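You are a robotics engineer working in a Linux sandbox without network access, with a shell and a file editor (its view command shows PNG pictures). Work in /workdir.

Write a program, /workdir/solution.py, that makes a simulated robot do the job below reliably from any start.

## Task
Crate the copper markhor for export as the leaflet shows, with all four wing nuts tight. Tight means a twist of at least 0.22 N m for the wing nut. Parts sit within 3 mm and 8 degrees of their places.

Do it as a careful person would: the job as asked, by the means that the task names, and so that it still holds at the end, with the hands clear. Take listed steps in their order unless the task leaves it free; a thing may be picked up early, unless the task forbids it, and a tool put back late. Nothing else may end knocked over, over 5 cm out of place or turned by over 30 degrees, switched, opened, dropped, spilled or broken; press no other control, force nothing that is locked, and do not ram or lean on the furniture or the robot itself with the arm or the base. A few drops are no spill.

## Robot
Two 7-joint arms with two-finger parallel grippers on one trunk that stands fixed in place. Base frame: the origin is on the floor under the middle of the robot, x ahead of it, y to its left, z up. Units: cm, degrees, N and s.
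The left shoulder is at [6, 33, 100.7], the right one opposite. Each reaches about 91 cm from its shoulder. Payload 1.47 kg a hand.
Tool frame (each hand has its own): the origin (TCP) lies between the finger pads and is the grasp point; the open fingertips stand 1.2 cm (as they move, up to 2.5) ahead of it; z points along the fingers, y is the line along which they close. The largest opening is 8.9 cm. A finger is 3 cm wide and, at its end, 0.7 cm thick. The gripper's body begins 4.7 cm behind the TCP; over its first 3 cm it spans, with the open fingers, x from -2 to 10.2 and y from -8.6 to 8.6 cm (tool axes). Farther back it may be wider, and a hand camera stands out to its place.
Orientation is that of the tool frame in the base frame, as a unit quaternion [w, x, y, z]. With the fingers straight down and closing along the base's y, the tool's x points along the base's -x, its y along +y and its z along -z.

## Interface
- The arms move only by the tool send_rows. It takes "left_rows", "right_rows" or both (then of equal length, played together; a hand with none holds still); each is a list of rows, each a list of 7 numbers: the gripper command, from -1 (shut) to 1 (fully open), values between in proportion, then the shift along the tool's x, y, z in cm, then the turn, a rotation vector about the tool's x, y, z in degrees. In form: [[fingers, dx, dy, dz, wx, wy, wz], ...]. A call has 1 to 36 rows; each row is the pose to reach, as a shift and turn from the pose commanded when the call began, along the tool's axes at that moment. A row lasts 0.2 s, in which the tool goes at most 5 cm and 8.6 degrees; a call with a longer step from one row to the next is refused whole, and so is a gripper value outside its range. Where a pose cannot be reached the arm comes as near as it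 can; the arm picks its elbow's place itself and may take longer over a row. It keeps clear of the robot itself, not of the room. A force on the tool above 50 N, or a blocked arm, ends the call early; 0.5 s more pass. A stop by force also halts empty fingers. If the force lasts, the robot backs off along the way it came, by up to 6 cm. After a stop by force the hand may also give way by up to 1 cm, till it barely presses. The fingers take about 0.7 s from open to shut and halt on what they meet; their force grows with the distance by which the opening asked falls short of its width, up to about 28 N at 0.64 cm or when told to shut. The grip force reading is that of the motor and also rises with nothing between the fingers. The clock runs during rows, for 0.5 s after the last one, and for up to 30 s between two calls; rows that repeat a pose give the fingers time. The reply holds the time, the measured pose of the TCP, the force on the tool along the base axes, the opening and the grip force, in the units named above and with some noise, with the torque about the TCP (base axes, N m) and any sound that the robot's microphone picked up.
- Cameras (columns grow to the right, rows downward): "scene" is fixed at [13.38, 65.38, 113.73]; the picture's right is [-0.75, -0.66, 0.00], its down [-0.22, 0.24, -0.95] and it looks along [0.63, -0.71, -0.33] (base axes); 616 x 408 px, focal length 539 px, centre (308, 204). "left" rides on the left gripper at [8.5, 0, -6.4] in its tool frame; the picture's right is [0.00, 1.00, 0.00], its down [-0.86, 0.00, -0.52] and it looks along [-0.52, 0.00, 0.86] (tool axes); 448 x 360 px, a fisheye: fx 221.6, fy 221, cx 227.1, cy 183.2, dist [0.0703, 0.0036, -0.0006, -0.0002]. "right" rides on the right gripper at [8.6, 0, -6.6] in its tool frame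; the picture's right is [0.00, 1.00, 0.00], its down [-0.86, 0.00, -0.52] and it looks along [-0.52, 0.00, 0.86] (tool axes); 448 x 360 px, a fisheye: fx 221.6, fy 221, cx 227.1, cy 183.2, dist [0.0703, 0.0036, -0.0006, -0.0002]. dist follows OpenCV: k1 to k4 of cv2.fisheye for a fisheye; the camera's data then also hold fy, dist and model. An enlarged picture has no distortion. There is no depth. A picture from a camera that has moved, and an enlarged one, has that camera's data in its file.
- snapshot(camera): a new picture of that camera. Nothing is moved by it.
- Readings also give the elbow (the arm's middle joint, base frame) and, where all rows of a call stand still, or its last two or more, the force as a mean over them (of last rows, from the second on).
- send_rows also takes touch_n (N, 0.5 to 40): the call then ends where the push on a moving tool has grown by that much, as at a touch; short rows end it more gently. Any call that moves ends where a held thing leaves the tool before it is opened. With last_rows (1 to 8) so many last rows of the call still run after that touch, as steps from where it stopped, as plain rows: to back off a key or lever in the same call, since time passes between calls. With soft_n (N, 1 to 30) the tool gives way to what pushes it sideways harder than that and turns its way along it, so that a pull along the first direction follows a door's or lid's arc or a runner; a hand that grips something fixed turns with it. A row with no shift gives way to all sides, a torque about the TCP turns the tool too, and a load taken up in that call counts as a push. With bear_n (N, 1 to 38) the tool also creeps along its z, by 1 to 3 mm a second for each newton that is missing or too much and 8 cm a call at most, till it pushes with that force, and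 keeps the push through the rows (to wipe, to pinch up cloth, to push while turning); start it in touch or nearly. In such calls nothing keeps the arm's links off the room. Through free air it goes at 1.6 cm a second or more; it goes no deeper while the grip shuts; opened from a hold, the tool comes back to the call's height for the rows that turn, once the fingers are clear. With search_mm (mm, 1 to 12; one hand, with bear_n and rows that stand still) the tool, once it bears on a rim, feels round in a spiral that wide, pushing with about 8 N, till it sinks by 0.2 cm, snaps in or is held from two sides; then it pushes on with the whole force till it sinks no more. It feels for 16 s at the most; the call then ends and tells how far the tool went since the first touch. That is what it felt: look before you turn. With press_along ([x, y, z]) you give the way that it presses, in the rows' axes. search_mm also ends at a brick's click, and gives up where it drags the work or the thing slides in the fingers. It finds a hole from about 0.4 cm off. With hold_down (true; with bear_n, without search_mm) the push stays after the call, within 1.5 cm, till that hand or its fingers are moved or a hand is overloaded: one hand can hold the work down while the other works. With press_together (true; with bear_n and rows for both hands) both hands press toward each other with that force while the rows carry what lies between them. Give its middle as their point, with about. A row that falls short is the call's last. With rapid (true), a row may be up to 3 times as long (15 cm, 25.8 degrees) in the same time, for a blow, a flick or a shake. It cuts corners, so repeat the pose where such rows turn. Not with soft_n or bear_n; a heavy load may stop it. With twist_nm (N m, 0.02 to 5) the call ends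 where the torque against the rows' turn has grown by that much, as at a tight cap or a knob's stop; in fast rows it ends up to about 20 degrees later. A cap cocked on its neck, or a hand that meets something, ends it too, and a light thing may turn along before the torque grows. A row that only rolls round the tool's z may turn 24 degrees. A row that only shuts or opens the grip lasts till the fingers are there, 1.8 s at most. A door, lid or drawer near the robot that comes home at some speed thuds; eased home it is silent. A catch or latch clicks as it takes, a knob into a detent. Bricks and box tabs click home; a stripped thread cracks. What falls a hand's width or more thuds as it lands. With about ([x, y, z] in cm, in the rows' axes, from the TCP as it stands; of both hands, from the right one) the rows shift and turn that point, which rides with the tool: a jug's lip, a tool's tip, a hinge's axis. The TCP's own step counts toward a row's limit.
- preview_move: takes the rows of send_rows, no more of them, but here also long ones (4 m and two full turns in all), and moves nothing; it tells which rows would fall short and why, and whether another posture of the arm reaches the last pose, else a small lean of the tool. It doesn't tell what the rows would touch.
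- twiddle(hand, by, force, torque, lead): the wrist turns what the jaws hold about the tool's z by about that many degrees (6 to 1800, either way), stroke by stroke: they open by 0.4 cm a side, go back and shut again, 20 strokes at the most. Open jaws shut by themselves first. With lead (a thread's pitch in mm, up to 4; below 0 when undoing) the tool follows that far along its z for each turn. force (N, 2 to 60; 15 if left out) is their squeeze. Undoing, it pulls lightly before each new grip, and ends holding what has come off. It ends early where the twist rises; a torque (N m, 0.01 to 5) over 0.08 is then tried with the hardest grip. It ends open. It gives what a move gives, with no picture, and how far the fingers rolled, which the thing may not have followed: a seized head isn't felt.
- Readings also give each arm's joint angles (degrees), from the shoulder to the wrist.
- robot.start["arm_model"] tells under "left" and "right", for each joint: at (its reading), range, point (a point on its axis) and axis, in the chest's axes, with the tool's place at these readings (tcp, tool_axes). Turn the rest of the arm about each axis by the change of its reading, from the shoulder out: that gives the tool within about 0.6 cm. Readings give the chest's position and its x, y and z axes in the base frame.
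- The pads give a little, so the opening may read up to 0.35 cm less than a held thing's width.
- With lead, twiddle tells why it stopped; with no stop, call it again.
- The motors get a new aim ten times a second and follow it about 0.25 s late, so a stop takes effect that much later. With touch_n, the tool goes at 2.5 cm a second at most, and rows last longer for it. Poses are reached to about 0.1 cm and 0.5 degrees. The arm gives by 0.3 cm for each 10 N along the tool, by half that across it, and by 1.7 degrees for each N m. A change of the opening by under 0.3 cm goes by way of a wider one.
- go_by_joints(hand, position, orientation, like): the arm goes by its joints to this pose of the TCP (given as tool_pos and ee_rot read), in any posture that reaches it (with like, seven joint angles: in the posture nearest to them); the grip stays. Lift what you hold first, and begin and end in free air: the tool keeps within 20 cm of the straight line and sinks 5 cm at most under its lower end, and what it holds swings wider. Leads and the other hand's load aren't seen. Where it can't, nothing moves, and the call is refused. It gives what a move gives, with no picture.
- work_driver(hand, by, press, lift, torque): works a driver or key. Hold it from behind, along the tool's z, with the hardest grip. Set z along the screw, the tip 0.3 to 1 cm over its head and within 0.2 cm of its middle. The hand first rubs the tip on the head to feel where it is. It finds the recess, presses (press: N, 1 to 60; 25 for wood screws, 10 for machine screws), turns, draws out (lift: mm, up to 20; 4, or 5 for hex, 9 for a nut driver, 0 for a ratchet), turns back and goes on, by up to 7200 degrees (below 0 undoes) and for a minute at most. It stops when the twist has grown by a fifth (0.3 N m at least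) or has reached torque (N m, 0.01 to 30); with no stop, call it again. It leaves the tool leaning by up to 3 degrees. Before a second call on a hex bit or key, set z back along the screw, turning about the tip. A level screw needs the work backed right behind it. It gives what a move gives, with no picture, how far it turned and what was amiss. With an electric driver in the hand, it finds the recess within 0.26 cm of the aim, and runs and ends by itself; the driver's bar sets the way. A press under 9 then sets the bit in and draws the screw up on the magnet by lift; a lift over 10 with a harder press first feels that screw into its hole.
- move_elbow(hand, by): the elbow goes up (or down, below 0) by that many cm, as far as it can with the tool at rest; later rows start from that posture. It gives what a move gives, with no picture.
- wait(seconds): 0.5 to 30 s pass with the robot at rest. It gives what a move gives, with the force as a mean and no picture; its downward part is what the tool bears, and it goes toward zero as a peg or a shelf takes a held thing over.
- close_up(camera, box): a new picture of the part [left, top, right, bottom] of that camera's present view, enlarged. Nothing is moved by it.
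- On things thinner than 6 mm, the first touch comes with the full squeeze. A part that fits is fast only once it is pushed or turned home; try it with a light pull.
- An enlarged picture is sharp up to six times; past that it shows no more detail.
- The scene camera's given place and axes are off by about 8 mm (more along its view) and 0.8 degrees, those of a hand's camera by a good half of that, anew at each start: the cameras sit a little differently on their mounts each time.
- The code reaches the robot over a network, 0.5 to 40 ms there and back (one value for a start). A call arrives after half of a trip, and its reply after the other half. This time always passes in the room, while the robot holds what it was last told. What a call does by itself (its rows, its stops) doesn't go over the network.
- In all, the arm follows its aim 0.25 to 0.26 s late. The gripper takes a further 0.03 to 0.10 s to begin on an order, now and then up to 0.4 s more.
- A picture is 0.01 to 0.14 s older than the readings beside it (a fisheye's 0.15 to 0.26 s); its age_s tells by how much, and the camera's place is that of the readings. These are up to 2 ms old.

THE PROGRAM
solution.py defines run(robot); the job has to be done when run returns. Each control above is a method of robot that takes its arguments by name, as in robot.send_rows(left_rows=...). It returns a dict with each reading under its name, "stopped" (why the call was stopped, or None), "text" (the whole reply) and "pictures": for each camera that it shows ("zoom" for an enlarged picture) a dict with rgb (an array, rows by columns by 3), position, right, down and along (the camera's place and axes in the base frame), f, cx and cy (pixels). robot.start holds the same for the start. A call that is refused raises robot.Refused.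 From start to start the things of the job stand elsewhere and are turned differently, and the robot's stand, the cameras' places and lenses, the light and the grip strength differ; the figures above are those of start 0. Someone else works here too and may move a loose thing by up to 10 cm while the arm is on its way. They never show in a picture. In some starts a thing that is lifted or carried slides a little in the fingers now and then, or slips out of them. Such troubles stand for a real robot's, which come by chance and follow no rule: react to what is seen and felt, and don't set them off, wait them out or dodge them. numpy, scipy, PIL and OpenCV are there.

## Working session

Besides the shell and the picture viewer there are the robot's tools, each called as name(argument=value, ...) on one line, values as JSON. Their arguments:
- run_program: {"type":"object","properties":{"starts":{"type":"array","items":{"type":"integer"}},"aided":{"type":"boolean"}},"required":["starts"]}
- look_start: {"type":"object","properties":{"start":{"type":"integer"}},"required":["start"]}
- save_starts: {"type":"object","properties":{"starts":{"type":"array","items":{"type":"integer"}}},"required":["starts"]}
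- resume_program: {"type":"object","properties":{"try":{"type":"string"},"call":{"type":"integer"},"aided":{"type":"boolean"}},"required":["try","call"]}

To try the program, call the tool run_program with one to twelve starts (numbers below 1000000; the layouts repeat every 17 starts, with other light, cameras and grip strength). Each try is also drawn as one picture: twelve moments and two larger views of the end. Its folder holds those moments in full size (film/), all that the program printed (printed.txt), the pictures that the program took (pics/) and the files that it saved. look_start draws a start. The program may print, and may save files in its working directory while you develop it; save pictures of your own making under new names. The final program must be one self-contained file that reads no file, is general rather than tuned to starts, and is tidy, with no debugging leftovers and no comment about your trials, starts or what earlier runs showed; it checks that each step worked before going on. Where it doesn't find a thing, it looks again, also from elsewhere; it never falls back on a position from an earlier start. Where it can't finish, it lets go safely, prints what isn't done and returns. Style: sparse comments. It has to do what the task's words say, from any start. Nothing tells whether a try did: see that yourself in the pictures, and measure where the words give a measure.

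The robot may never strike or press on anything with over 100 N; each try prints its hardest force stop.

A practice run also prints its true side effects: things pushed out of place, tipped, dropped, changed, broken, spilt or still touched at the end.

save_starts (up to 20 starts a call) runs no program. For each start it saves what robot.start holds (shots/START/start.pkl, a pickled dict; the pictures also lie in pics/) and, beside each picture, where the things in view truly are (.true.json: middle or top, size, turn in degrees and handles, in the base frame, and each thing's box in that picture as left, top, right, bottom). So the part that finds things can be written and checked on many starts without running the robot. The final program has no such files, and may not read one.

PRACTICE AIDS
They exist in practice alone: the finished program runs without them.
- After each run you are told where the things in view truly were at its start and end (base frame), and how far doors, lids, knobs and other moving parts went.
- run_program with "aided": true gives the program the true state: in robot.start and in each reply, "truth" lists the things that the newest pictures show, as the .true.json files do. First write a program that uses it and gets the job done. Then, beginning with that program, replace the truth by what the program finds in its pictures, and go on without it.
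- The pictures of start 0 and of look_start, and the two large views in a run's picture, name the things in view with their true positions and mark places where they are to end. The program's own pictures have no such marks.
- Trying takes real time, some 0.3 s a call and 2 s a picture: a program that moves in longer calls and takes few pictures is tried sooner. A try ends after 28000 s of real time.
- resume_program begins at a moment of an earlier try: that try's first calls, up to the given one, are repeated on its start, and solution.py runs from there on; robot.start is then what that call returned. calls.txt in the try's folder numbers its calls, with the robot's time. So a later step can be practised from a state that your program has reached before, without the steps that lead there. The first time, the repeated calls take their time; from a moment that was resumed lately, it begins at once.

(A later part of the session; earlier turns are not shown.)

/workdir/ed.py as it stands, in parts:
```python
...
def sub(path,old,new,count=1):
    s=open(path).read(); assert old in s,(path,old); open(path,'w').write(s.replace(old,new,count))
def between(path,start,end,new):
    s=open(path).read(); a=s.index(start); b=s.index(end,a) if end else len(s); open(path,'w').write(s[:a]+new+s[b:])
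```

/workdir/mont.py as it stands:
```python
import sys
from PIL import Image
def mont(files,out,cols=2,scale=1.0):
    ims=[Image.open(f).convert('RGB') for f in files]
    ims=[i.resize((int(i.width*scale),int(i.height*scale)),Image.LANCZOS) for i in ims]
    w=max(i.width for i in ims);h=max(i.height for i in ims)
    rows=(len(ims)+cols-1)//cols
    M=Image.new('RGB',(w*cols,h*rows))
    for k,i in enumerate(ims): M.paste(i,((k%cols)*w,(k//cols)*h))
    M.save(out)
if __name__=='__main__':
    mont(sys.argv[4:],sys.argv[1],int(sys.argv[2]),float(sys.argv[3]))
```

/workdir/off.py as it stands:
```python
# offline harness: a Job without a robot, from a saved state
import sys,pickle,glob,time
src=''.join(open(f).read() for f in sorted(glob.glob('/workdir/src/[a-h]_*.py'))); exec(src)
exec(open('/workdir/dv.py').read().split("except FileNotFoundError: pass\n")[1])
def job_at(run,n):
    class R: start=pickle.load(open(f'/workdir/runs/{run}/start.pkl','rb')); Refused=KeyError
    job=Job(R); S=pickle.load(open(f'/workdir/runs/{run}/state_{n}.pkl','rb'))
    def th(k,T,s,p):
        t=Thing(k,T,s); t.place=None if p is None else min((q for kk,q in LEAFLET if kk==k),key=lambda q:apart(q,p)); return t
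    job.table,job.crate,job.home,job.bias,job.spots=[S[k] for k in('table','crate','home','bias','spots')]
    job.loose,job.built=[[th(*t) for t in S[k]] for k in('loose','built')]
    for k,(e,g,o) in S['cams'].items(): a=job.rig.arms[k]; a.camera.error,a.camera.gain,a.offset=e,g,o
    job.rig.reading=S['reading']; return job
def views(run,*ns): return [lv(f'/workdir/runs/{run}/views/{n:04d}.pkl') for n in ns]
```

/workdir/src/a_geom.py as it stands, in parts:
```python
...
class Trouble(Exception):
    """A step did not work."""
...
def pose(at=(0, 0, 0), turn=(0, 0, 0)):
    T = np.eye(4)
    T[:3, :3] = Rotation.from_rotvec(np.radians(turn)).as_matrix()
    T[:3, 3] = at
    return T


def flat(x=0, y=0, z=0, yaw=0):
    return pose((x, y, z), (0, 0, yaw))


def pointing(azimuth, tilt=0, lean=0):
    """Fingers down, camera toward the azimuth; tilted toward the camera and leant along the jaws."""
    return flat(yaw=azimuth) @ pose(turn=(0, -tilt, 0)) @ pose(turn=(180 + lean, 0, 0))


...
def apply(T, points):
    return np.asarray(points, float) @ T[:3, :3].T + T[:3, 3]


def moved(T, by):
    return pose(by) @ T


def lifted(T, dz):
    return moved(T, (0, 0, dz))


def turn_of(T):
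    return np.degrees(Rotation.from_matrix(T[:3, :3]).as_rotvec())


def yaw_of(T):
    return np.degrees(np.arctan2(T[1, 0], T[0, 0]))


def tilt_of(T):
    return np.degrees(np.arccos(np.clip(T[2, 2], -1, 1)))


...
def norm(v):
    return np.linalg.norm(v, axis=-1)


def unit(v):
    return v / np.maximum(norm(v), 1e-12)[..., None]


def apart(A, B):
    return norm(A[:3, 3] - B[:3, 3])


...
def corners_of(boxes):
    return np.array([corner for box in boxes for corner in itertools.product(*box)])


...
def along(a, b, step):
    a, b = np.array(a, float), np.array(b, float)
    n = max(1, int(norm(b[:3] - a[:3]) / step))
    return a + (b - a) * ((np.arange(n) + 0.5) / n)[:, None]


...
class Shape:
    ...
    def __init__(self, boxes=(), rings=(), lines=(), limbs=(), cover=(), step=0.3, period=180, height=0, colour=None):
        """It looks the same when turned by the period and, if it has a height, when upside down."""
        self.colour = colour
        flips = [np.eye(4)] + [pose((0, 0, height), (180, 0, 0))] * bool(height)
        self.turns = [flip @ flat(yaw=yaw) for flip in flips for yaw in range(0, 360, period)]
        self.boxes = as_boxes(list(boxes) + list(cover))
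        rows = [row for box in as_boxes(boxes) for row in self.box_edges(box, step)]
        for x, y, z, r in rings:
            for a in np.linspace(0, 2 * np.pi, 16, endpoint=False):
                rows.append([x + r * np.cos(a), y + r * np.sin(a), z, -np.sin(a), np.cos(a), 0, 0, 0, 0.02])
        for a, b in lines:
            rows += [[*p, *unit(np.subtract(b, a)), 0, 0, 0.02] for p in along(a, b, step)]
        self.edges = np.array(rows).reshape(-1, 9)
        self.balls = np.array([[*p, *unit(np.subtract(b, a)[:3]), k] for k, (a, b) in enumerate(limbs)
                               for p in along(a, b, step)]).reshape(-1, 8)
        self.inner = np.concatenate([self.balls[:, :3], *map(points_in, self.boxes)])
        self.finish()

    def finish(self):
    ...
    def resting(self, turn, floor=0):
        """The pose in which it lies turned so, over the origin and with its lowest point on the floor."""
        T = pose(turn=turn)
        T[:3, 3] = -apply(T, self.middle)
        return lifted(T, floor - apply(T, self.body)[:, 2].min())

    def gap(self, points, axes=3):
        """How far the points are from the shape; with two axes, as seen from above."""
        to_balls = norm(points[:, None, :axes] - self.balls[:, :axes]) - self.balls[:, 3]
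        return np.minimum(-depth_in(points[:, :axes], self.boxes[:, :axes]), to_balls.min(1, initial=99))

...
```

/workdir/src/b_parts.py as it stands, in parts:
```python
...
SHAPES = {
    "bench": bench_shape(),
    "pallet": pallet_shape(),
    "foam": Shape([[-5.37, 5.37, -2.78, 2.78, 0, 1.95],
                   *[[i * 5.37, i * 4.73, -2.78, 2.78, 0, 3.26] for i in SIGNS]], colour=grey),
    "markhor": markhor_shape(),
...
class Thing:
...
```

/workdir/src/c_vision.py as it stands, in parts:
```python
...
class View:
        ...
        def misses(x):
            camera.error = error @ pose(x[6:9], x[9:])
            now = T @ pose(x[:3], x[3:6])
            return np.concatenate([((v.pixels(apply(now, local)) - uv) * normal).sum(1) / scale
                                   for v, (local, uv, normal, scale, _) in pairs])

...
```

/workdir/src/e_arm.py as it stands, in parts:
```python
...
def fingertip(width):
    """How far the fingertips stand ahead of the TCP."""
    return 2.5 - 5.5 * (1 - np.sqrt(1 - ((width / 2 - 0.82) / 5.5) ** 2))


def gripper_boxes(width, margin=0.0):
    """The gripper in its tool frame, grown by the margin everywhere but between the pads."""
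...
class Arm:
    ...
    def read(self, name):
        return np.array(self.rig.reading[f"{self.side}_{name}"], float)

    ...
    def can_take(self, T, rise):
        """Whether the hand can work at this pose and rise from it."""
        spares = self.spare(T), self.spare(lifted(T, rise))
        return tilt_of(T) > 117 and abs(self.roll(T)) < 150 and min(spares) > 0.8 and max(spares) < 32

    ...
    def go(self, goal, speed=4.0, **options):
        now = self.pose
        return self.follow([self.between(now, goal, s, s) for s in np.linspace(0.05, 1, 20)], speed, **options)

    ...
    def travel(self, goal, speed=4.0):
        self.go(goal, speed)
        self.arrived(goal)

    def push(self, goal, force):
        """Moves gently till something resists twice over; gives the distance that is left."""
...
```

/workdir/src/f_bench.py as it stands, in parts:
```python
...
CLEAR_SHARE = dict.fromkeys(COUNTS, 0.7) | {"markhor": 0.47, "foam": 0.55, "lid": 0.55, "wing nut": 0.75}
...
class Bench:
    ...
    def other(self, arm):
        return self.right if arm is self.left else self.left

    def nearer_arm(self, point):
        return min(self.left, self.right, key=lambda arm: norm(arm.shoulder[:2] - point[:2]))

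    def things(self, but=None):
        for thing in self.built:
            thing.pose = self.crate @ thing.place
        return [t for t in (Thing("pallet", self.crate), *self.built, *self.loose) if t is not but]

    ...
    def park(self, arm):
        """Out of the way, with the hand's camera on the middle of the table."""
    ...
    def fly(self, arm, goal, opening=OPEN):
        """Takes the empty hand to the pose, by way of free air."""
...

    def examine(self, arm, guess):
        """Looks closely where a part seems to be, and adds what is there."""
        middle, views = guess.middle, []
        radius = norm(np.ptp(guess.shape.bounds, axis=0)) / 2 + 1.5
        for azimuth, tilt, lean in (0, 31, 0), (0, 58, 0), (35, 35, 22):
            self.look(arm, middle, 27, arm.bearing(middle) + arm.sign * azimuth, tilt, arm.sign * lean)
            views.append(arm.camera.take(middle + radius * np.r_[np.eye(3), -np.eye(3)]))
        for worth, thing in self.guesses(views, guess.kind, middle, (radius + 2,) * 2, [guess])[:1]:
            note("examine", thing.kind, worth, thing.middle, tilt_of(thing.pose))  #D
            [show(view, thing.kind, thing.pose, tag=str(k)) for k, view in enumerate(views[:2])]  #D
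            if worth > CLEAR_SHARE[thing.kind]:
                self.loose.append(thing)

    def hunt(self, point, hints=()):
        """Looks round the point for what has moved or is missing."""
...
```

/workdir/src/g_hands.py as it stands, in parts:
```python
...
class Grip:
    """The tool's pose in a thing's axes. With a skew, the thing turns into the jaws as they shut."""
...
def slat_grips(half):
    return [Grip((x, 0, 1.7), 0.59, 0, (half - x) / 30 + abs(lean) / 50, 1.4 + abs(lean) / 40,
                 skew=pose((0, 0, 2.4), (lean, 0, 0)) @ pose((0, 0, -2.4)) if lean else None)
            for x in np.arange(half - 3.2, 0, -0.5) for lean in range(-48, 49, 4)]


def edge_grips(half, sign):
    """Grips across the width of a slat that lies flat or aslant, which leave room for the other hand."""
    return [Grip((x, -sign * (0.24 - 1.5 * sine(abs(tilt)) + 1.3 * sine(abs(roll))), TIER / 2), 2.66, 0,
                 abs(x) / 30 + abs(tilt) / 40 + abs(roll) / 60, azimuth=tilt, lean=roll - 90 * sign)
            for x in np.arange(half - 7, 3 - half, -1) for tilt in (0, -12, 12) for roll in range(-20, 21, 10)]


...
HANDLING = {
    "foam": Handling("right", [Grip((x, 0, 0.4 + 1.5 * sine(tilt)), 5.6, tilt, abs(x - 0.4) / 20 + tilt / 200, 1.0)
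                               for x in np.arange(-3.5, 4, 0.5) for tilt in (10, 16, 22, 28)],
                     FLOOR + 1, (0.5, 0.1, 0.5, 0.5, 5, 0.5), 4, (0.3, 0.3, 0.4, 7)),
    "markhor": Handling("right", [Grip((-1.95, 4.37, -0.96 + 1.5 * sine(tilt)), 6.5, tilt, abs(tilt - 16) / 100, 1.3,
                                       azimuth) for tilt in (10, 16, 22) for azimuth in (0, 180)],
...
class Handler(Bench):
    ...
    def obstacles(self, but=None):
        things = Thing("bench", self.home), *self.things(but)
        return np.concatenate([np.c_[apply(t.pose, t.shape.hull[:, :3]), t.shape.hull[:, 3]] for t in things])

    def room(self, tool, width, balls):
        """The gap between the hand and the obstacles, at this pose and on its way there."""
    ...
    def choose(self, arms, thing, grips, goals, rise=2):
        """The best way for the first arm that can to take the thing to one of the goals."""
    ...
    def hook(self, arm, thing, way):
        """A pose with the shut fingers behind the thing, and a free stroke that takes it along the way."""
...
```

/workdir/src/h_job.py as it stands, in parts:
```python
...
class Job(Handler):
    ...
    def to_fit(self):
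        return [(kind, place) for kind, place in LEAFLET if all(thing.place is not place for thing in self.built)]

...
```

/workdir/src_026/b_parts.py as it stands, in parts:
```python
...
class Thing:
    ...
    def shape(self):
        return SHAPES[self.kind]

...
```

```bash
cd /workdir; awk '$1>=413 && $1<=426' runs/034_start14/texts.txt | cut -c1-520 | sed 's/right_.*//' ; ls runs/034_start14/show | awk -F_ '$1>=410 && $1<=600' | tr '\n' ' '; echo; grep -h "examine" runs/0{2[6-9],3}*/notes.txt | awk '{print}' | sort -k3,3 -k5,5 | cut -c1-100 | grep slat
```

```text
413 send_rows {} clock: 508.6 | left_tool_pos: [59.66, 4.56, 92.1] | left_ee_rot: [0.004, 1.0, 0.003, 0.0] | left_contact_force: [-0.4, 0.9, -0.7] | left_wrist_torque: [0.01, 0.03, -0.02] | left_gripper_width: 1.62 | left_gripper_force: 0.1 | left_joint angles: [34.7, 29.0, -8.9, 85.7, 5.1, 65.6, 25.2] | left_elbow: [21.87, 22.85, 123.67] | 
414 go_by_joints {'hand': 'left', 'position': [81.80902767571479, 28.969135375301793, 93.2891104819162], 'orientation': [0.09831883440704377, 0.6995748574799859, 0.7008750721426872, 0.09850156766103209], 'like': [3.420047054004626, 53.649983371967394, -0.25142720247469835, 47.334042743892816, -0.8256907160767869, 63.04585257015267, 93.6771827171111]} clock: 510.8 | left_tool_pos: [81.8, 29.0, 93.23] | left_ee_rot: [0.099, 0.7, 0.7, 0.098] | left_contact_force: [0.0, 1.4, -0.3] | left_wrist_torque: [-0.04, -0.02, 0.
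415 send_rows {} clock: 511.7 | left_tool_pos: [81.84, 28.96, 93.28] | left_ee_rot: [0.098, 0.7, 0.7, 0.099] | left_contact_force: [-0.4, 0.0, 0.1] | left_mean force: [-0.09, -0.06, -0.07] | left_wrist_torque: [0.0, 0.03, -0.01] | left_gripper_width: 2.37 | left_gripper_force: 0.0 | left_joint angles: [3.7, 53.7, -0.8, 47.2, -0.4, 63.0, 93.4] | left_elbow: [32.88, 31.11, 113.64] | 
416 send_rows {} clock: 513.1 | left_tool_pos: [81.85, 28.92, 83.67] | left_ee_rot: [0.098, 0.7, 0.7, 0.099] | left_contact_force: [-0.2, 0.3, -0.4] | left_wrist_torque: [-0.03, 0.0, 0.01] | left_gripper_width: 2.37 | left_gripper_force: 0.0 | left_joint angles: [4.0, 57.1, -1.3, 57.1, 0.0, 49.9, 93.5] | left_elbow: [33.39, 30.69, 112.39] | 
417 wait {'seconds': 0.5} clock: 514.1 | left_tool_pos: [81.87, 28.9, 83.73] | left_ee_rot: [0.098, 0.7, 0.7, 0.099] | left_contact_force: [0.9, 0.0, 0.1] | left_mean force: [-0.13, 0.29, 0.08] | left_wrist_torque: [-0.01, -0.02, -0.02] | left_gripper_width: 2.37 | left_gripper_force: 0.2 | left_joint angles: [4.0, 57.0, -1.3, 57.1, 0.0, 49.9, 93.5] | left_elbow: [33.39, 30.69, 112.39] | 
418 close_up {'camera': 'left', 'box': [133, 104, 323, 294]} 2.09 times; it has an f, cx and cy of its own
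419 send_rows {} clock: 515.2 | left_tool_pos: [82.87, 28.9, 80.86] | left_ee_rot: [0.099, 0.698, 0.703, 0.097] | left_contact_force: [0.6, -0.6, 0.7] | left_wrist_torque: [-0.01, 0.04, 0.02] | left_gripper_width: 2.37 | left_gripper_force: 0.1 | left_joint angles: [3.8, 62.8, -1.2, 51.3, 0.4, 50.0, 93.6] | left_elbow: [34.16, 31.08, 109.43] | 
420 send_rows {} clock: 516.2 | left_tool_pos: [82.77, 28.76, 80.74] | left_ee_rot: [0.099, 0.698, 0.702, 0.097] | left_contact_force: [0.3, 0.6, 0.4] | left_wrist_torque: [0.02, 0.04, -0.01] | left_gripper_width: 2.37 | left_gripper_force: 0.1 | left_joint angles: [4.0, 62.6, -1.3, 51.9, 0.3, 49.7, 93.7] | left_elbow: [34.61, 31.17, 109.25] | 
421 send_rows {'touch_n': 5} clock: 518.0 | left_tool_pos: [83.74, 28.83, 78.23] | left_ee_rot: [0.099, 0.698, 0.702, 0.102] | left_contact_force: [-0.6, 0.2, 3.1] | left_wrist_torque: [-0.02, -0.08, -0.03] | left_gripper_width: 2.37 | left_gripper_force: 0.1 | left_joint angles: [4.1, 68.4, -1.6, 45.6, 0.2, 49.8, 93.8] | left_elbow: [35.25, 30.94, 106.65] | 
422 send_rows {} clock: 519.0 | left_tool_pos: [83.46, 28.85, 78.3] | left_ee_rot: [0.095, 0.7, 0.701, 0.098] | left_contact_force: [-7.7, 0.4, 5.3] | left_mean force: [-5.11, 0.42, 5.19] | left_wrist_torque: [0.0, 0.25, -0.07] | left_gripper_width: 0.84 | left_gripper_force: 25.0 | left_joint angles: [4.0, 68.1, -1.5, 45.7, 0.3, 50.5, 93.6] | left_elbow: [35.25, 31.27, 106.72] | 
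423 send_rows {} clock: 520.3 | left_tool_pos: [83.47, 28.86, 78.19] | left_ee_rot: [0.092, 0.7, 0.701, 0.097] | left_contact_force: [0.0, 0.6, 0.6] | left_mean force: [-2.38, 0.3, 0.98] | left_wrist_torque: [0.0, 0.0, -0.02] | left_gripper_width: 2.42 | left_gripper_force: 0.2 | left_joint angles: [4.1, 68.8, -1.6, 44.5, 0.2, 51.4, 93.6] | left_elbow: [35.22, 31.12, 106.43] | 
424 send_rows {} clock: 521.5 | left_tool_pos: [82.93, 28.8, 80.61] | left_ee_rot: [0.105, 0.699, 0.7, 0.102] | left_contact_force: [-0.1, 0.3, 0.4] | left_wrist_torque: [-0.02, 0.05, -0.01] | left_gripper_width: 2.42 | left_gripper_force: 0.1 | left_joint angles: [4.0, 62.3, -1.4, 53.1, 0.7, 47.9, 93.3] | left_elbow: [34.32, 31.14, 109.64] | 
425 send_rows {} clock: 523.0 | left_tool_pos: [82.88, 28.71, 93.43] | left_ee_rot: [0.105, 0.699, 0.7, 0.102] | left_contact_force: [-0.3, 0.6, 0.9] | left_wrist_torque: [-0.02, -0.02, 0.02] | left_gripper_width: 2.42 | left_gripper_force: 0.0 | left_joint angles: [4.1, 57.9, -2.0, 39.8, 1.1, 65.5, 93.2] | left_elbow: [33.37, 31.25, 111.85] | 
426 go_by_joints {'hand': 'left', 'position': [38.0, 33.0, 100.69], 'orientation': [0.26672930175980863, 0.4403774794267388, 0.8459572670993779, -0.13885048591283017], 'like': [-11.417045836538184, -42.583493308681064, -8.20300263951755, 153.46793240935165, 31.90765327073034, 61.66332052455174, 93.32243998172596]} clock: 526.1 | left_tool_pos: [37.94, 33.03, 100.68] | left_ee_rot: [0.266, 0.441, 0.846, -0.14] | left_contact_force: [0.6, 0.1, -0.3] | left_wrist_torque: [0.02, -0.02, 0.0] | left_gripper_width: 2.42 |
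0410_crate_r.jpg 0412_shortslat_l.jpg 0412_shortslat_r.jpg 0418_longslat_l.jpg 0430_crate_r.jpg 0431_crate_r.jpg 0450_longslat_l0.jpg 0450_longslat_l1.jpg 0459_longslat_l0.jpg 0459_longslat_l1.jpg 0468_longslat_l0.jpg 0468_longslat_l1.jpg 0473_longslat_l.jpg 0483_crate_l.jpg 0484_crate_r.jpg 0486_longslat_l.jpg 0486_longslat_r.jpg 0490_crate_r.jpg 0492_longslat_l.jpg 0492_longslat_r.jpg 0497_crate_l.jpg 0498_crate_r.jpg 0500_longslat_l.jpg 0500_longslat_r.jpg 0520_longslat_l0.jpg 0520_longslat_l1.jpg 0529_longslat_l0.jpg 0529_longslat_l1.jpg 0547_longslat_l0.jpg 0547_longslat_l1.jpg 0556_longslat_l0.jpg 0556_longslat_l1.jpg 0565_longslat_l0.jpg 0565_longslat_l1.jpg 0574_longslat_l0.jpg 0574_longslat_l1.jpg 0593_longslat_r0.jpg 0593_longslat_r1.jpg 0599_longslat_l.jpg 
574 examine long slat 0.34 [65.16 28.22 76.12] 58.01
520 examine long slat 0.48 [60.88 27.00 75.48] 0.46
529 examine long slat 0.50 [62.61 -0.79 79.33] 1.84
698 examine long slat 0.53 [65.33 -7.39 79.62] 19.60
707 examine long slat 0.57 [64.76 -3.07 79.52] 90.27
565 examine long slat 0.63 [87.84 23.40 74.13] 88.57
468 examine long slat 0.66 [87.82 23.56 74.25] 90.66
459 examine long slat 0.67 [87.83 23.56 74.21] 87.94
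547 examine long slat 0.67 [87.81 23.56 74.23] 91.05
556 examine long slat 0.69 [87.81 23.57 74.22] 90.93
689 examine long slat 0.69 [63.26 -4.72 80.63] 0.71
716 examine long slat 0.70 [63.17 -3.62 80.49] 2.46
593 examine long slat 0.74 [51.34 -4.66 77.57] 2.00
434 examine long slat 0.83 [71.43 29.78 74.28] 87.79
425 examine long slat 0.84 [66.31 19.81 74.65] 95.94
528 examine long slat 0.85 [77.85 23.16 74.81] 91.66
753 examine long slat 0.85 [69.85 -0.67 74.63] 91.67
956 examine long slat 0.85 [74.73 12.17 75.10] 92.08
1043 examine long slat 0.86 [73.83 13.02 75.04] 88.60
763 examine long slat 0.86 [82.19 18.27 75.05] 91.22
564 examine long slat 0.87 [50.32 -5.89 77.98] 0.32
349 examine long slat 0.88 [83.30 23.02 74.73] 91.48
745 examine long slat 0.88 [79.46 22.41 74.71] 91.96
802 examine long slat 0.88 [82.20 18.28 75.05] 91.05
449 examine long slat 0.89 [69.20 14.36 75.77] 0.58
520 examine long slat 0.89 [50.32 -5.88 78.00] 0.48
880 examine long slat 0.90 [77.95 23.24 74.60] 91.92
471 examine long slat 0.91 [77.88 24.18 74.98] 91.84
509 examine long slat 0.92 [73.63 13.65 75.03] 92.27
770 examine long slat 0.92 [79.53 22.39 74.64] 91.75
796 examine long slat 0.92 [79.58 21.49 74.67] 91.75
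958 examine long slat 0.92 [76.33 23.43 74.66] 92.70
984 examine long slat 0.92 [75.97 23.39 74.62] 88.00
450 examine long slat 0.93 [84.01 24.93 75.84] 1.68
719 examine long slat 0.93 [79.36 22.40 74.64] 92.22
822 examine long slat 0.93 [78.95 23.14 74.59] 91.60
848 examine long slat 0.93 [78.13 23.23 74.61] 88.12
906 examine long slat 0.93 [77.84 23.25 74.60] 91.89
932 examine long slat 0.93 [77.76 23.17 74.63] 92.34
386 examine long slat 0.94 [65.27 15.82 75.73] 0.14
418 examine long slat 0.94 [65.25 14.86 77.06] 9.29
404 examine long slat 0.97 [66.59 3.13 76.03] 1.97
500 examine long slat 0.97 [73.48 20.14 75.71] 1.39
604 examine long slat 0.97 [50.77 -5.08 81.48] 1.20
664 examine long slat 0.97 [63.42 -5.27 81.59] 0.58
396 examine long slat 0.99 [64.48 16.65 75.63] 1.08
511 examine short slat 0.86 [56.09 10.51 75.68] 74.83
1580 examine short slat 0.88 [55.15 27.61 75.02] 82.47
605 examine short slat 0.89 [66.23 31.55 75.81] 12.23
811 examine short slat 0.89 [54.32 28.52 74.86] 68.30
845 examine short slat 0.91 [54.33 28.53 74.85] 68.00
1476 examine short slat 0.92 [54.85 27.88 74.93] 64.62
643 examine short slat 0.92 [59.51 31.70 75.84] 0.13
674 examine short slat 0.92 [54.32 28.55 74.87] 112.09
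708 examine short slat 0.92 [54.31 28.52 74.82] 68.02
776 examine short slat 0.92 [54.31 28.53 74.83] 111.92
1184 examine short slat 0.93 [54.56 28.26 74.91] 66.81
596 examine short slat 0.93 [54.31 28.51 74.82] 68.08
639 examine short slat 0.93 [54.32 28.53 74.83] 68.07
1150 examine short slat 0.94 [54.56 28.24 74.89] 67.15
1210 examine short slat 0.94 [54.42 28.32 74.84] 67.90
1305 examine short slat 0.94 [54.61 28.16 74.87] 112.62
1528 examine short slat 0.94 [54.90 27.91 74.92] 64.77
1236 examine short slat 0.95 [54.61 28.17 74.87] 67.49
1270 examine short slat 0.95 [54.60 28.17 74.88] 67.59
599 examine short slat 0.95 [59.19 26.12 74.96] 92.36
1409 examine short slat 0.96 [54.86 27.82 74.93] 64.24
1554 examine short slat 0.96 [55.03 28.01 74.92] 64.71
1331 examine short slat 0.97 [54.76 27.86 74.88] 65.23
1357 examine short slat 0.97 [54.85 27.84 74.94] 64.03
1383 examine short slat 0.97 [54.89 27.89 74.93] 64.00
1444 examine short slat 0.97 [54.86 27.84 74.88] 64.66
1502 examine short slat 0.97 [54.88 27.90 74.91] 64.99
572 examine short slat 0.98 [57.37 16.32 75.78] 0.26
667 examine short slat 0.98 [59.20 31.27 76.16] 4.77
884 examine short slat 0.98 [57.82 14.21 75.78] 0.40
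596 examine short slat 0.99 [56.01 23.32 75.68] 0.11
764 examine short slat 0.99 [57.05 4.11 81.49] 0.35
789 examine short slat 0.99 [57.62 18.67 75.76] 0.39
```

```bash
cd /workdir; S=runs/034_start14/show; python3 mont.py tmp/m1.png 3 1.0 $S/0418_longslat_l.jpg $S/0459_longslat_l0.jpg $S/0459_longslat_l1.jpg $S/0547_longslat_l0.jpg $S/0593_longslat_r0.jpg $S/0716_longslat_r0.jpg; ls $S | grep 0716
```

```text
0716_longslat_r0.jpg
0716_longslat_r1.jpg
```

View /workdir/tmp/m1.png

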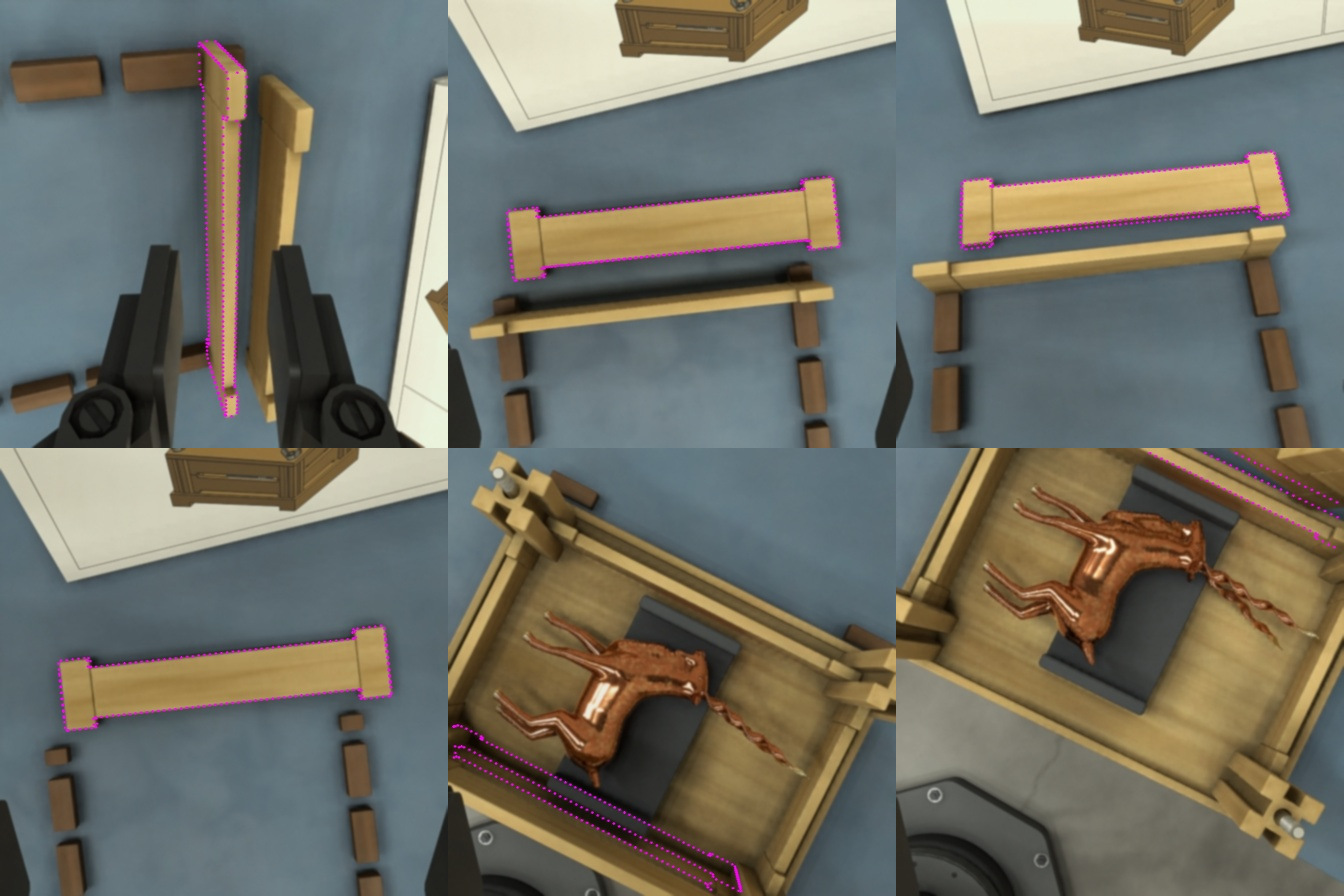

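```bash
cd /workdir; for f in runs/0{2[6-9],3}*/notes.txt; do grep "examine" $f | grep -v slat | sed "s|^|$(echo $f | cut -d/ -f2) |"; done | sort -k4,4 -k5,5 -k6,6 | cut -c1-100; cat ed.py; cat dv.py | head -30
```

```text
028_start4 827 examine lid 0.91 [74.06 -33.65 75.00] 0.16
030_start8 720 examine lid 0.92 [70.38 -28.55 76.07] 5.57
030_start7 209 examine markhor 0.63 [76.08 -6.67 79.63] 1.45
029_start1 142 examine markhor 0.79 [58.39 -8.67 76.06] 6.58
030_start7 775 examine post 0.31 [95.97 11.60 77.68] 3.47
030_start7 482 examine post 0.37 [53.13 -15.09 77.37] 90.40
030_start7 756 examine post 0.41 [80.94 -40.88 75.92] 95.40
030_start7 582 examine post 0.44 [62.89 29.75 79.38] 98.09
030_start7 637 examine post 0.45 [50.44 -10.98 77.84] 91.53
030_start7 655 examine post 0.45 [59.49 -12.41 77.05] 81.64
030_start7 673 examine post 0.45 [62.17 -12.42 79.48] 90.69
030_start7 600 examine post 0.46 [62.80 30.22 78.03] 90.08
030_start7 664 examine post 0.46 [74.42 -33.66 76.56] 90.66
030_start7 700 examine post 0.47 [75.02 -33.74 76.79] 90.17
030_start7 555 examine post 0.47 [79.08 19.47 79.26] 89.68
030_start7 619 examine post 0.48 [57.39 -12.45 80.01] 89.43
030_start7 709 examine post 0.50 [60.96 -12.43 77.46] 83.31
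030_start7 747 examine post 0.50 [75.13 -36.48 76.82] 92.29
030_start7 691 examine post 0.50 [76.96 -36.10 77.92] 89.83
030_start7 728 examine post 0.51 [78.71 23.47 79.22] 89.49
030_start7 591 examine post 0.52 [62.46 30.64 79.12] 88.55
030_start7 628 examine post 0.55 [50.41 -1.12 77.75] 95.37
030_start7 537 examine post 0.60 [53.70 0.28 79.91] 1.87
030_start7 491 examine post 0.60 [56.70 -0.42 79.43] 9.40
030_start7 500 examine post 0.60 [58.02 0.88 79.63] 98.41
030_start7 546 examine post 0.62 [57.79 2.76 79.18] 90.68
030_start7 528 examine post 0.62 [59.47 0.94 79.79] 94.70
030_start7 573 examine post 0.62 [59.49 30.15 78.64] 91.66
032_start11 206 examine post 0.65 [50.55 2.03 77.17] 92.58
032_start11 224 examine post 0.66 [49.91 -15.58 79.79] 0.80
032_start11 215 examine post 0.67 [58.15 2.37 79.09] 88.19
032_start12 225 examine post 0.74 [58.28 3.49 79.79] 19.39
032_start11 197 examine post 0.92 [57.34 16.15 76.59] 65.92
032_start11 337 examine post 0.94 [58.70 23.02 75.65] 83.57
031_start9 331 examine post 0.95 [61.85 13.00 75.20] 90.68
030_start8 195 examine post 0.96 [64.97 12.50 77.61] 0.52
031_start9 226 examine post 0.98 [68.18 10.30 77.64] 0.68
031_start10 271 examine post 0.98 [68.57 9.23 77.49] 0.10
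028_start1 1254 examine wing nut 0.35 [83.72 -13.28 84.68] 86.51
028_start1 1195 examine wing nut 0.37 [48.25 6.42 83.96] 87.60
030_start8 738 examine wing nut 0.39 [66.90 -16.32 75.63] 89.05
030_start8 729 examine wing nut 0.41 [51.47 -15.31 83.54] 89.73
028_start1 1204 examine wing nut 0.42 [49.01 14.72 74.89] 8.63
030_start8 830 examine wing nut 0.46 [50.27 -16.60 73.96] 95.19
030_start8 839 examine wing nut 0.53 [64.81 -15.90 74.38] 90.36
028_start1 1299 examine wing nut 0.54 [93.05 23.69 84.53] 91.56
028_start1 1485 examine wing nut 0.65 [93.30 10.48 84.83] 79.96
028_start1 1213 examine wing nut 0.67 [65.54 1.17 85.36] 2.57
028_start1 1263 examine wing nut 0.71 [77.06 16.43 74.09] 1.51
031_start9 1797 examine wing nut 0.80 [58.28 -13.74 85.28] 0.48
032_start11 1269 examine wing nut 0.86 [73.58 -19.45 74.61] 108.53
032_start11 1351 examine wing nut 0.86 [73.59 -19.44 74.63] 108.78
032_start11 1459 examine wing nut 0.86 [73.57 -19.46 74.60] 107.97
032_start11 1511 examine wing nut 0.86 [73.59 -19.45 74.63] 109.21
032_start11 1645 examine wing nut 0.86 [61.81 -31.11 74.63] 89.93
032_start11 2024 examine wing nut 0.86 [60.59 -32.42 74.66] 89.84
032_start11 1377 examine wing nut 0.87 [73.56 -19.44 74.65] 108.51
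032_start11 1429 examine wing nut 0.87 [73.58 -19.44 74.57] 107.75
032_start11 1485 examine wing nut 0.87 [73.57 -19.47 74.63] 104.66
033_start11 77 examine wing nut 0.87 [59.15 -34.24 74.60] 102.50
033_start12 115 examine wing nut 0.87 [55.47 -30.60 74.55] 112.34
033_start12 146 examine wing nut 0.87 [53.28 -28.70 74.72] 89.50
032_start11 1085 examine wing nut 0.88 [73.58 -19.45 74.63] 108.90
032_start11 1243 examine wing nut 0.88 [73.60 -19.42 74.60] 109.85
032_start11 1403 examine wing nut 0.88 [73.62 -19.45 74.53] 109.44
032_start11 1998 examine wing nut 0.88 [64.84 -31.16 74.53] 117.79
032_start11 1191 examine wing nut 0.89 [73.59 -19.42 74.63] 110.03
032_start11 1217 examine wing nut 0.89 [73.61 -19.44 74.61] 107.66
032_start11 1295 examine wing nut 0.89 [73.58 -19.44 74.58] 111.03
032_start11 1537 examine wing nut 0.89 [73.59 -19.44 74.53] 109.45
032_start11 1838 examine wing nut 0.89 [60.99 -31.04 74.61] 88.15
032_start11 1890 examine wing nut 0.89 [62.18 -32.63 74.64] 88.27
033_start11 108 examine wing nut 0.89 [58.12 -34.80 74.67] 89.43
033_start12 78 examine wing nut 0.89 [52.36 -27.60 74.65] 91.57
032_start11 1325 examine wing nut 0.90 [73.61 -19.43 74.55] 109.87
032_start11 1593 examine wing nut 0.90 [67.91 -27.00 74.66] 88.51
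032_start11 1619 examine wing nut 0.90 [65.63 -30.37 74.57] 89.28
032_start11 1727 examine wing nut 0.90 [62.60 -33.33 74.76] 88.77
032_start11 1864 examine wing nut 0.90 [63.67 -35.37 74.58] 110.86
032_start11 1786 examine wing nut 0.91 [61.12 -30.68 74.68] 89.01
032_start11 1972 examine wing nut 0.91 [59.84 -31.80 74.59] 88.75
032_start11 1563 examine wing nut 0.92 [71.04 -23.74 74.61] 89.45
032_start11 1697 examine wing nut 0.92 [61.17 -31.08 74.65] 88.65
032_start11 1760 examine wing nut 0.92 [62.63 -33.33 74.66] 88.65
032_start11 1812 examine wing nut 0.92 [60.77 -35.16 74.68] 88.88
032_start11 1946 examine wing nut 0.92 [63.84 -32.95 74.66] 88.63
032_start12 1104 examine wing nut 0.92 [72.74 -47.84 74.89] 0.86
029_start4 781 examine wing nut 0.93 [59.13 -30.17 74.84] 0.32
032_start11 1671 examine wing nut 0.93 [60.73 -35.63 74.62] 88.93
032_start11 1920 examine wing nut 0.94 [59.42 -30.08 74.59] 88.63
029_start4 729 examine wing nut 0.96 [54.48 -32.82 74.88] 1.10
030_start8 1047 examine wing nut 0.96 [52.78 -17.04 74.99] 0.79
030_start8 1113 examine wing nut 0.96 [52.82 -17.02 74.92] 0.98
031_start10 1202 examine wing nut 0.96 [56.75 -20.41 74.92] 0.37
031_start10 1301 examine wing nut 0.96 [60.87 -25.87 74.93] 0.76
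032_start12 1024 examine wing nut 0.96 [55.97 -21.34 74.93] 0.50
033_start11 140 examine wing nut 0.96 [57.48 -34.09 74.90] 0.95
033_start12 178 examine wing nut 0.96 [54.49 -27.27 74.91] 1.20
028_start1 1397 examine wing nut 0.97 [62.65 4.49 85.90] 0.50
030_start8 1069 examine wing nut 0.97 [52.81 -17.04 74.92] 0.56
031_start9 1711 examine wing nut 0.97 [56.69 -19.97 74.88] 0.13
034_start13 848 examine wing nut 0.97 [58.27 -30.84 74.88] 0.66
030_start8 1003 examine wing nut 0.98 [52.80 -17.02 74.96] 0.43
030_start8 1025 examine wing nut 0.98 [52.81 -17.03 74.90] 0.56
030_start8 1091 examine wing nut 0.98 [52.83 -17.04 74.86] 0.71
030_start8 821 examine wing nut 0.98 [52.80 -17.04 74.91] 0.51
030_start8 936 examine wing nut 0.98 [52.81 -17.03 74.92] 0.40
030_start8 945 examine wing nut 0.98 [70.64 -20.01 74.94] 0.21
032_start11 1003 examine wing nut 0.98 [57.31 -25.16 74.90] 1.15
028_start1 1458 examine wing nut 0.99 [49.88 4.23 85.88] 1.19
A,B,C,D,E,F,G,H=['/workdir/src/'+n+'.py' for n in('a_geom','b_parts','c_vision','d_find','e_arm','f_bench','g_hands','h_job')]
def sub(path,old,new,count=1):
    s=open(path).read(); assert old in s,(path,old); open(path,'w').write(s.replace(old,new,count))
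def between(path,start,end,new):
    s=open(path).read(); a=s.index(start); b=s.index(end,a) if end else len(s); open(path,'w').write(s[:a]+new+s[b:])
import pickle,glob,time,json,sys
for f in('a_geom','b_parts','c_vision','d_find','e_arm','f_bench'):
    try: exec(open(f'/workdir/src/{f}.py').read())
    except FileNotFoundError: pass
def note(*a): pass
def show(*a,**k): pass
np.set_printoptions(suppress=True,linewidth=170,precision=2)
def sheet(ims,cols,out='tmp/a.png',scale=1):
    h=max(i.shape[0] for i in ims);w=max(i.shape[1] for i in ims)
    M=np.zeros((h*((len(ims)+cols-1)//cols),w*cols,3),np.uint8)
    for k,i in enumerate(ims): M[k//cols*h:k//cols*h+i.shape[0],k%cols*w:k%cols*w+i.shape[1]]=i
    if scale!=1: M=cv2.resize(M,None,fx=scale,fy=scale,interpolation=cv2.INTER_AREA)
    cv2.imwrite(out,M[...,::-1])
class Cam:
    def __init__(s,name): s.error=np.eye(4); s.name=name; s.gain=np.ones(3,np.float32)
def load(run):
    L=pickle.load(open(run+'/log.pkl','rb')); C={k:Cam(k) for k in('left','right','scene')}; V=[]
    for P in L:
        v=View(P,C[P['cam']],[(gripper_boxes(w,.2),T) for w,T in P['tools'].values()]); v.P=P; V.append(v)
    return V,C
def overlay(v,things,screens=(),scale=1):
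    im=cv2.resize(v.P['rgb'],None,fx=scale,fy=scale,interpolation=cv2.INTER_CUBIC)
    for S,T in things:
        X=apply(T,S.outline(apply(inverse(T),v.eye))[0]); X=X[v.shows(X,screens)]
        for u in (v.pixels(X)+.5)*scale-.5: cv2.circle(im,tuple(np.round(u*16).astype(int)),12,(255,0,255),-1,cv2.LINE_AA,4)
    return im
def lv(f):
    d=pickle.load(open(f,'rb')); c=Cam(d['name']); c.error,c.gain=d['error'],d['gain']; v=View(d['P'],c,d['screens']); v.P=d['P']; v.given=d.get('given',v.given); return v
```

```bash
cd /workdir; cp -r src src_034; python3 - <<'EOF'
from ed import *
sub(A,'''        self.inner = np.concatenate([self.balls[:, :3], *map(points_in, self.boxes)])
''','''        self.inner = np.concatenate([self.balls[:, :3], *map(points_in, self.boxes)])
        self.core = np.c_[self.inner, -self.gap(self.inner)]
''')
sub(G,'''        things = Thing("bench", self.home), *self.things(but)
        return np.concatenate([np.c_[apply(t.pose, t.shape.hull[:, :3]), t.shape.hull[:, 3]] for t in things])
''','''        """Balls (x, y, z, radius) along the edges of all things, and inside the loose ones."""
        parts = [(t.pose, t.shape.hull) for t in (Thing("bench", self.home), *self.things(but))]
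        parts += [(t.pose, t.shape.core) for t in self.loose if t is not but]
        return np.concatenate([np.c_[apply(T, balls[:, :3]), balls[:, 3]] for T, balls in parts])
''')
sub(G,'''    return [Grip((x, 0, 1.7), 0.59, 0, (half - x) / 30 + abs(lean) / 50, 1.4 + abs(lean) / 40,
                 skew=pose((0, 0, 2.4), (lean, 0, 0)) @ pose((0, 0, -2.4)) if lean else None)
            for x in np.arange(half - 3.2, 0, -0.5) for lean in range(-48, 49, 4)]
''','''    return [Grip((x, 0, 1.7), 0.59, 0, (half - x) / 30 + abs(lean) / 50 + less / 4, 1.4 + abs(lean) / 40 - less,
                 skew=pose((0, 0, 2.4), (lean, 0, 0)) @ pose((0, 0, -2.4)) if lean else None)
            for x in np.arange(half - 3.2, 0, -0.5) for lean in range(-48, 49, 4) for less in (0, 0.7)]
''')
sub(F,'''            if worth > CLEAR_SHARE[thing.kind]:
                self.loose.append(thing)
''','''            if worth > self.worth_needed(thing):
                self.loose.append(thing)
''')
sub(F,'''    def examine(self, arm, guess):
''','''    def worth_needed(self, guess):
        """Among other wooden parts a false post or slat finds edges too."""
        if guess.kind not in ("post", "long slat", "short slat"):
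            return CLEAR_SHARE[guess.kind]
        hull = apply(guess.pose, guess.shape.hull[:, :3])
        return 0.8 if any(np.mean(thing.gap(hull) < 1.5) > 0.1 for thing in self.things()) else 0.6

    def examine(self, arm, guess):
''')
EOF
cat > t_far.py <<'EOF'
exec(open('off.py').read())
def note(*a): print('   ',*[x if not isinstance(x,np.ndarray) else (np.r_[x[:3,3],turn_of(x)].round(2) if x.shape==(4,4) else x.round(2)) for x in a])
job=job_at('034_start14',412)
for t in job.loose: print(t.kind,t.middle)
L=[t for t in job.loose if t.kind=='long slat']
place=job.to_fit()[0][1]; h=HANDLING['long slat']
goals=[job.crate@place@turn for turn in SHAPES['long slat'].turns if tilt_of(turn)<1]
for t in L:
    t0=time.time(); p=job.choose([job.left,job.right],t,h.grips,goals,h.entry-place[2,3]+1); print(t.middle,p and p.grip.opening,time.time()-t0)
job=job_at('034_start14',500)
s=Thing('long slat',flat(87.82,23.56,job.table,90)@SHAPES['long slat'].resting((90,0,0)),True); job.loose.append(s)
print(s.middle,job.worth_needed(Thing('long slat',s.pose)) if False else '')
for it in range(8):
    thing=s
    first=None
    for giver in (job.left,job.right):
        meeting = pose(job.crate[:3, 3] + (2, 21 * giver.sign, 13), (45 * giver.sign, 0, 0))
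        first=first or job.choose([giver], s, edge_grips(8.6, giver.sign), [meeting], 0)
    if first: print('grip'); break
    arm, tree = job.nearer_arm(thing.middle), cKDTree(job.obstacles(thing)[:, :2])
    hull, haven = apply(thing.pose, thing.shape.hull[:, :3]), job.home[:3, 3] + (-14, 27 * arm.sign, 0)
    def drawback(way):
        gaps = [tree.query((hull + s * way)[:, :2])[0].min() for s in (0.3, 0.6, 1)]
        return norm(thing.middle + way - haven) / 2 - np.minimum(gaps, 4).sum()
    for way in sorted((apply(flat(yaw=yaw), (5, 0, 0)) for yaw in range(0, 360, 20)), key=drawback)[:10]:
        hk=job.hook(arm,thing,way); print(way,round(drawback(way),2),hk and hk[0][:3,3])
        if hk: s.pose=moved(s.pose,way); break
    else: break
EOF
python3 t_far.py
```

```text
lid [ 71.51 -33.5   74.98]
wing nut [ 53.52 -28.99  74.47]
wing nut [ 56.95 -34.87  74.63]
wing nut [ 60.2  -26.26  74.37]
wing nut [ 57.17 -41.36  74.51]
long slat [86.24 23.59 75.58]
long slat [83.96 25.07 75.59]
short slat [62.96 31.4  75.66]
short slat [66.43 31.44 75.63]
[86.24 23.59 75.58] None 1.5718281269073486
    choose long slat left [  3.9    0.49   4.11 164.     0.     0.  ] [ 50.81  -5.    79.74   0.     0.   -89.45] 0.35404093228111877
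[83.96 25.07 75.59] 1.69 1.0387895107269287
[87.82 23.56 74.07] 
[ 3.83 -3.21  0.  ] 5.42 [83.44 26.71 76.64]
[-0.87 -4.92  0.  ] 3.04 None
[-0.87  4.92  0.  ] 3.19 None
[0.87 4.92 0.  ] 3.63 [87.98  9.32 76.68]
[-2.5  -4.33  0.  ] 2.96 None
[-0.87 -4.92  0.  ] 3.13 None
[-2.5   4.33  0.  ] 3.4 None
[-0.87  4.92  0.  ] 3.66 None
[ 0.87 -4.92  0.  ] 4.0 [88.85 36.3  76.68]
[-2.5  -4.33  0.  ] 3.03 None
[-2.5   4.33  0.  ] 3.11 None
[-3.83 -3.21  0.  ] 3.4 None
[-0.87  4.92  0.  ] 3.63 None
[-3.83  3.21  0.  ] 3.69 None
[-4.7   1.71  0.  ] 3.73 None
[-4.7  -1.71  0.  ] 3.83 None
[-0.87 -4.92  0.  ] 3.89 None
[-5.  0.  0.] 4.09 None
[0.87 4.92 0.  ] 4.49 None
```

```bash
cd /workdir; python3 - <<'EOF'
from ed import *
between(G,'    def hook(self, arm, thing, way):','    def measure_held','''    def hook(self, arm, thing, point, way):
        """A pose with the shut fingers behind this point of the thing, and a free stroke along the way."""
        line = point - np.arange(1, 18, 0.3)[:, None] * unit(way)
        bottom = max(apply(thing.pose, thing.shape.body)[:, 2].min(), self.table) + 0.12
        everything, others = self.obstacles(), self.obstacles(thing)
        slants = (0, 0), (15, 0), (30, 0), (10, 25), (10, -25), (45, 0), (10, 42), (10, -42), (54, 0)
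        for gap, slant, yaw in itertools.product((2.2, 3.5, 5), slants, (0, 30, -30, 60, -60, 90, -90)):
            tool = moved(pointing(yaw, *slant), line[np.argmax(thing.gap(line) > gap)]) @ pose((0, 0, -fingertip(0)))
            tool = lifted(tool, bottom - apply(tool, corners_of(gripper_boxes(0)))[:, 2].min())
            stroke = way + (gap - 1.2) * unit(way)
            if (arm.can_take(tool, 4) and all(apart(tool, miss) > 1 for miss in self.misses)
                    and self.room(tool, 0, everything) > 0.1
                    and all(self.room(moved(tool, step), 0, others) > 0.1 for step in along((0, 0, 0), stroke, 1))):
                return tool, stroke

    def shoves(self, arm, thing):
        """Where to push a part, which way, and where it would end; those that bring it near and free come first."""
        tree, haven = cKDTree(self.obstacles(thing)[:, :2]), self.home[:3, 3] + (-14, 27 * arm.sign, 0)
        hull, length = thing.shape.hull[:, :3], thing.pose[:3, 0] * thing.shape.bounds[1, 0]
        farthest, shoves = max(norm(thing.middle - arm.shoulder), 78), []
        for yaw, end in itertools.product(range(0, 360, 20), (0, -0.7, 0.7) if "slat" in thing.kind else (0,)):
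            way = apply(flat(yaw=yaw), (5, 0, 0))
            turn = np.degrees(np.cross(length, way)[2] / norm(length) ** 2) * end * 1.15
            path = [pose(thing.middle + s * way * (1 - 0.8 * abs(end)), (0, 0, s * turn)) @ moved(thing.pose, -thing.middle)
                    for s in (0.3, 0.6, 1)]
            gaps = [tree.query(apply(T, hull)[:, :2])[0].min() for T in path]
            if norm(apply(path[-1], thing.shape.middle) - arm.shoulder) < farthest and (not end or abs(turn) > 22):
                drawback = norm(apply(path[-1], hull) - haven).min() / 2 - np.minimum(gaps, 4).sum()
                shoves.append((drawback, thing.middle + end * length, way, path[-1]))
        return [shove[1:] for shove in sorted(shoves, key=lambda shove: shove[0])]

    def pull(self, thing):
        """Draws a part to where it is nearer and has more room."""
        arm = self.nearer_arm(thing.middle)
        for point, way, result in self.shoves(arm, thing)[:16]:
            if hook := self.hook(arm, thing, point, way):
                tool, stroke = hook
                self.park(self.other(arm))
                self.fly(arm, lifted(tool, 2), 0)
                arm.push(tool, 3)
                arm.go(moved(arm.pose, stroke), 0.4, touch_n=8)
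                note("pulled", way, tool, arm.pose[:3, 3] - tool[:3, 3], arm.read("contact_force"))  #D
                arm.travel(moved(arm.pose, (0, 0, 1) - unit(way)), 1)
                self.misses.append(tool)
                thing.pose = result
                self.loose.remove(thing)
                return self.hunt(thing.middle, [thing])
        raise Trouble(f"the {thing.kind} is out of reach")

''')
EOF
cat > t_far.py <<'EOF'
exec(open('off.py').read())
def note(*a): print('   ',*[x if not isinstance(x,np.ndarray) else (np.r_[x[:3,3],turn_of(x)].round(2) if x.shape==(4,4) else x.round(2)) for x in a])
for x,y,yaw in (87.82,23.56,90),(87.8,25,90),(90,27,95),(83.3,23,90),(86,30,80):
  print('=====',x,y,yaw)
  job=job_at('034_start14',500)
  s=Thing('long slat',flat(x,y,job.table,yaw)@SHAPES['long slat'].resting((90,0,0)),True); job.loose.append(s)
  for it in range(6):
    first=None
    for giver in (job.left,job.right):
        meeting = pose(job.crate[:3, 3] + (2, 21 * giver.sign, 13), (45 * giver.sign, 0, 0))
        first=first or job.choose([giver], s, edge_grips(8.6, giver.sign), [meeting], 0)
    if first: print('grip'); break
    arm=job.left; t0=time.time()
    for k,(point,way,res) in enumerate(job.shoves(arm,s)[:16]):
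        hk=job.hook(arm,s,point,way)
        if hk: print(k,point,way,hk[0][:3,3],tilt_of(hk[0]).round(),'->',apply(res,s.shape.middle),yaw_of(res).round(),round(time.time()-t0,1)); s.pose=res; job.misses.append(hk[0]); break
    else: print('none'); break
EOF
python3 t_far.py
```

```text
===== 87.82 23.56 90
0 [87.82 29.58 74.07] [-4.7  -1.71  0.  ] [90.42 31.15 76.68] 135.0 -> [85.75 22.81 74.07] 115.0 0.3
0 [83.19 28.25 74.07] [-5.  0.  0.] [85.97 28.25 76.76] 150.0 -> [83.55 22.81 74.07] 139.0 0.2
    choose long slat left [-3.91  2.49  1.85 89.64  9.42  9.42] [59.03 15.96 86.83 45.    0.    0.  ] 0.22596093855708954
grip
===== 87.8 25 90
0 [87.8  18.98 74.07] [-5.  0.  0.] [90.08 18.98 76.68] 135.0 -> [85.6  25.   74.07] 63.0 0.2
2 [82.88 19.63 74.07] [-4.7   1.71  0.  ] [85.31 18.97 76.76] 150.0 -> [83.53 25.75 74.07] 37.0 2.2
    choose long slat left [-3.91  2.49  1.85 89.64  9.42  9.42] [59.03 15.96 86.83 45.    0.    0.  ] 0.2228897131810705
grip
===== 90 27 95
1 [90.   27.   74.07] [-0.87  4.92  0.  ] [89.92 16.27 76.54] 126.0 -> [89.13 31.92 74.07] 95.0 0.5
0 [89.66 25.93 74.07] [-4.7  -1.71  0.  ] [91.41 27.19 76.68] 135.0 -> [87.06 31.17 74.07] 69.0 0.2
0 [84.92 25.55 74.07] [-5.  0.  0.] [87.7  25.55 76.76] 150.0 -> [84.86 31.17 74.07] 44.0 0.2
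    choose long slat left [-5.91  2.49  1.85 89.64  9.42  9.42] [59.03 15.96 86.83 45.    0.    0.  ] 0.22132195586705494
grip
===== 83.3 23 90
1 [83.3  23.   74.07] [-5.  0.  0.] [85.78 23.   76.76] 150.0 -> [78.3  23.   74.07] 90.0 1.1
0 [78.3  23.   74.07] [-5.  0.  0.] [81.37 23.   76.64] 165.0 -> [73.3  23.   74.07] 90.0 0.2
    choose long slat left [-0.4   2.24  1.85 90.    0.    0.  ] [59.03 15.96 86.83 45.    0.    0.  ] 0.2121830348064621
grip
===== 86 30 80
0 [84.95 24.07 74.07] [-4.7   1.71  0.  ] [87.78 22.6  76.76] 150.0 -> [83.93 30.75 74.07] 54.0 0.2
0 [83.93 30.75 74.07] [-4.7  -1.71  0.  ] [88.45 32.08 76.68] 135.0 -> [79.23 29.04 74.07] 54.0 0.2
    choose long slat left [-3.4   2.24  1.85 90.    0.    0.  ] [59.03 15.96 86.83 45.    0.    0.  ] 0.2198231730621534
grip
```

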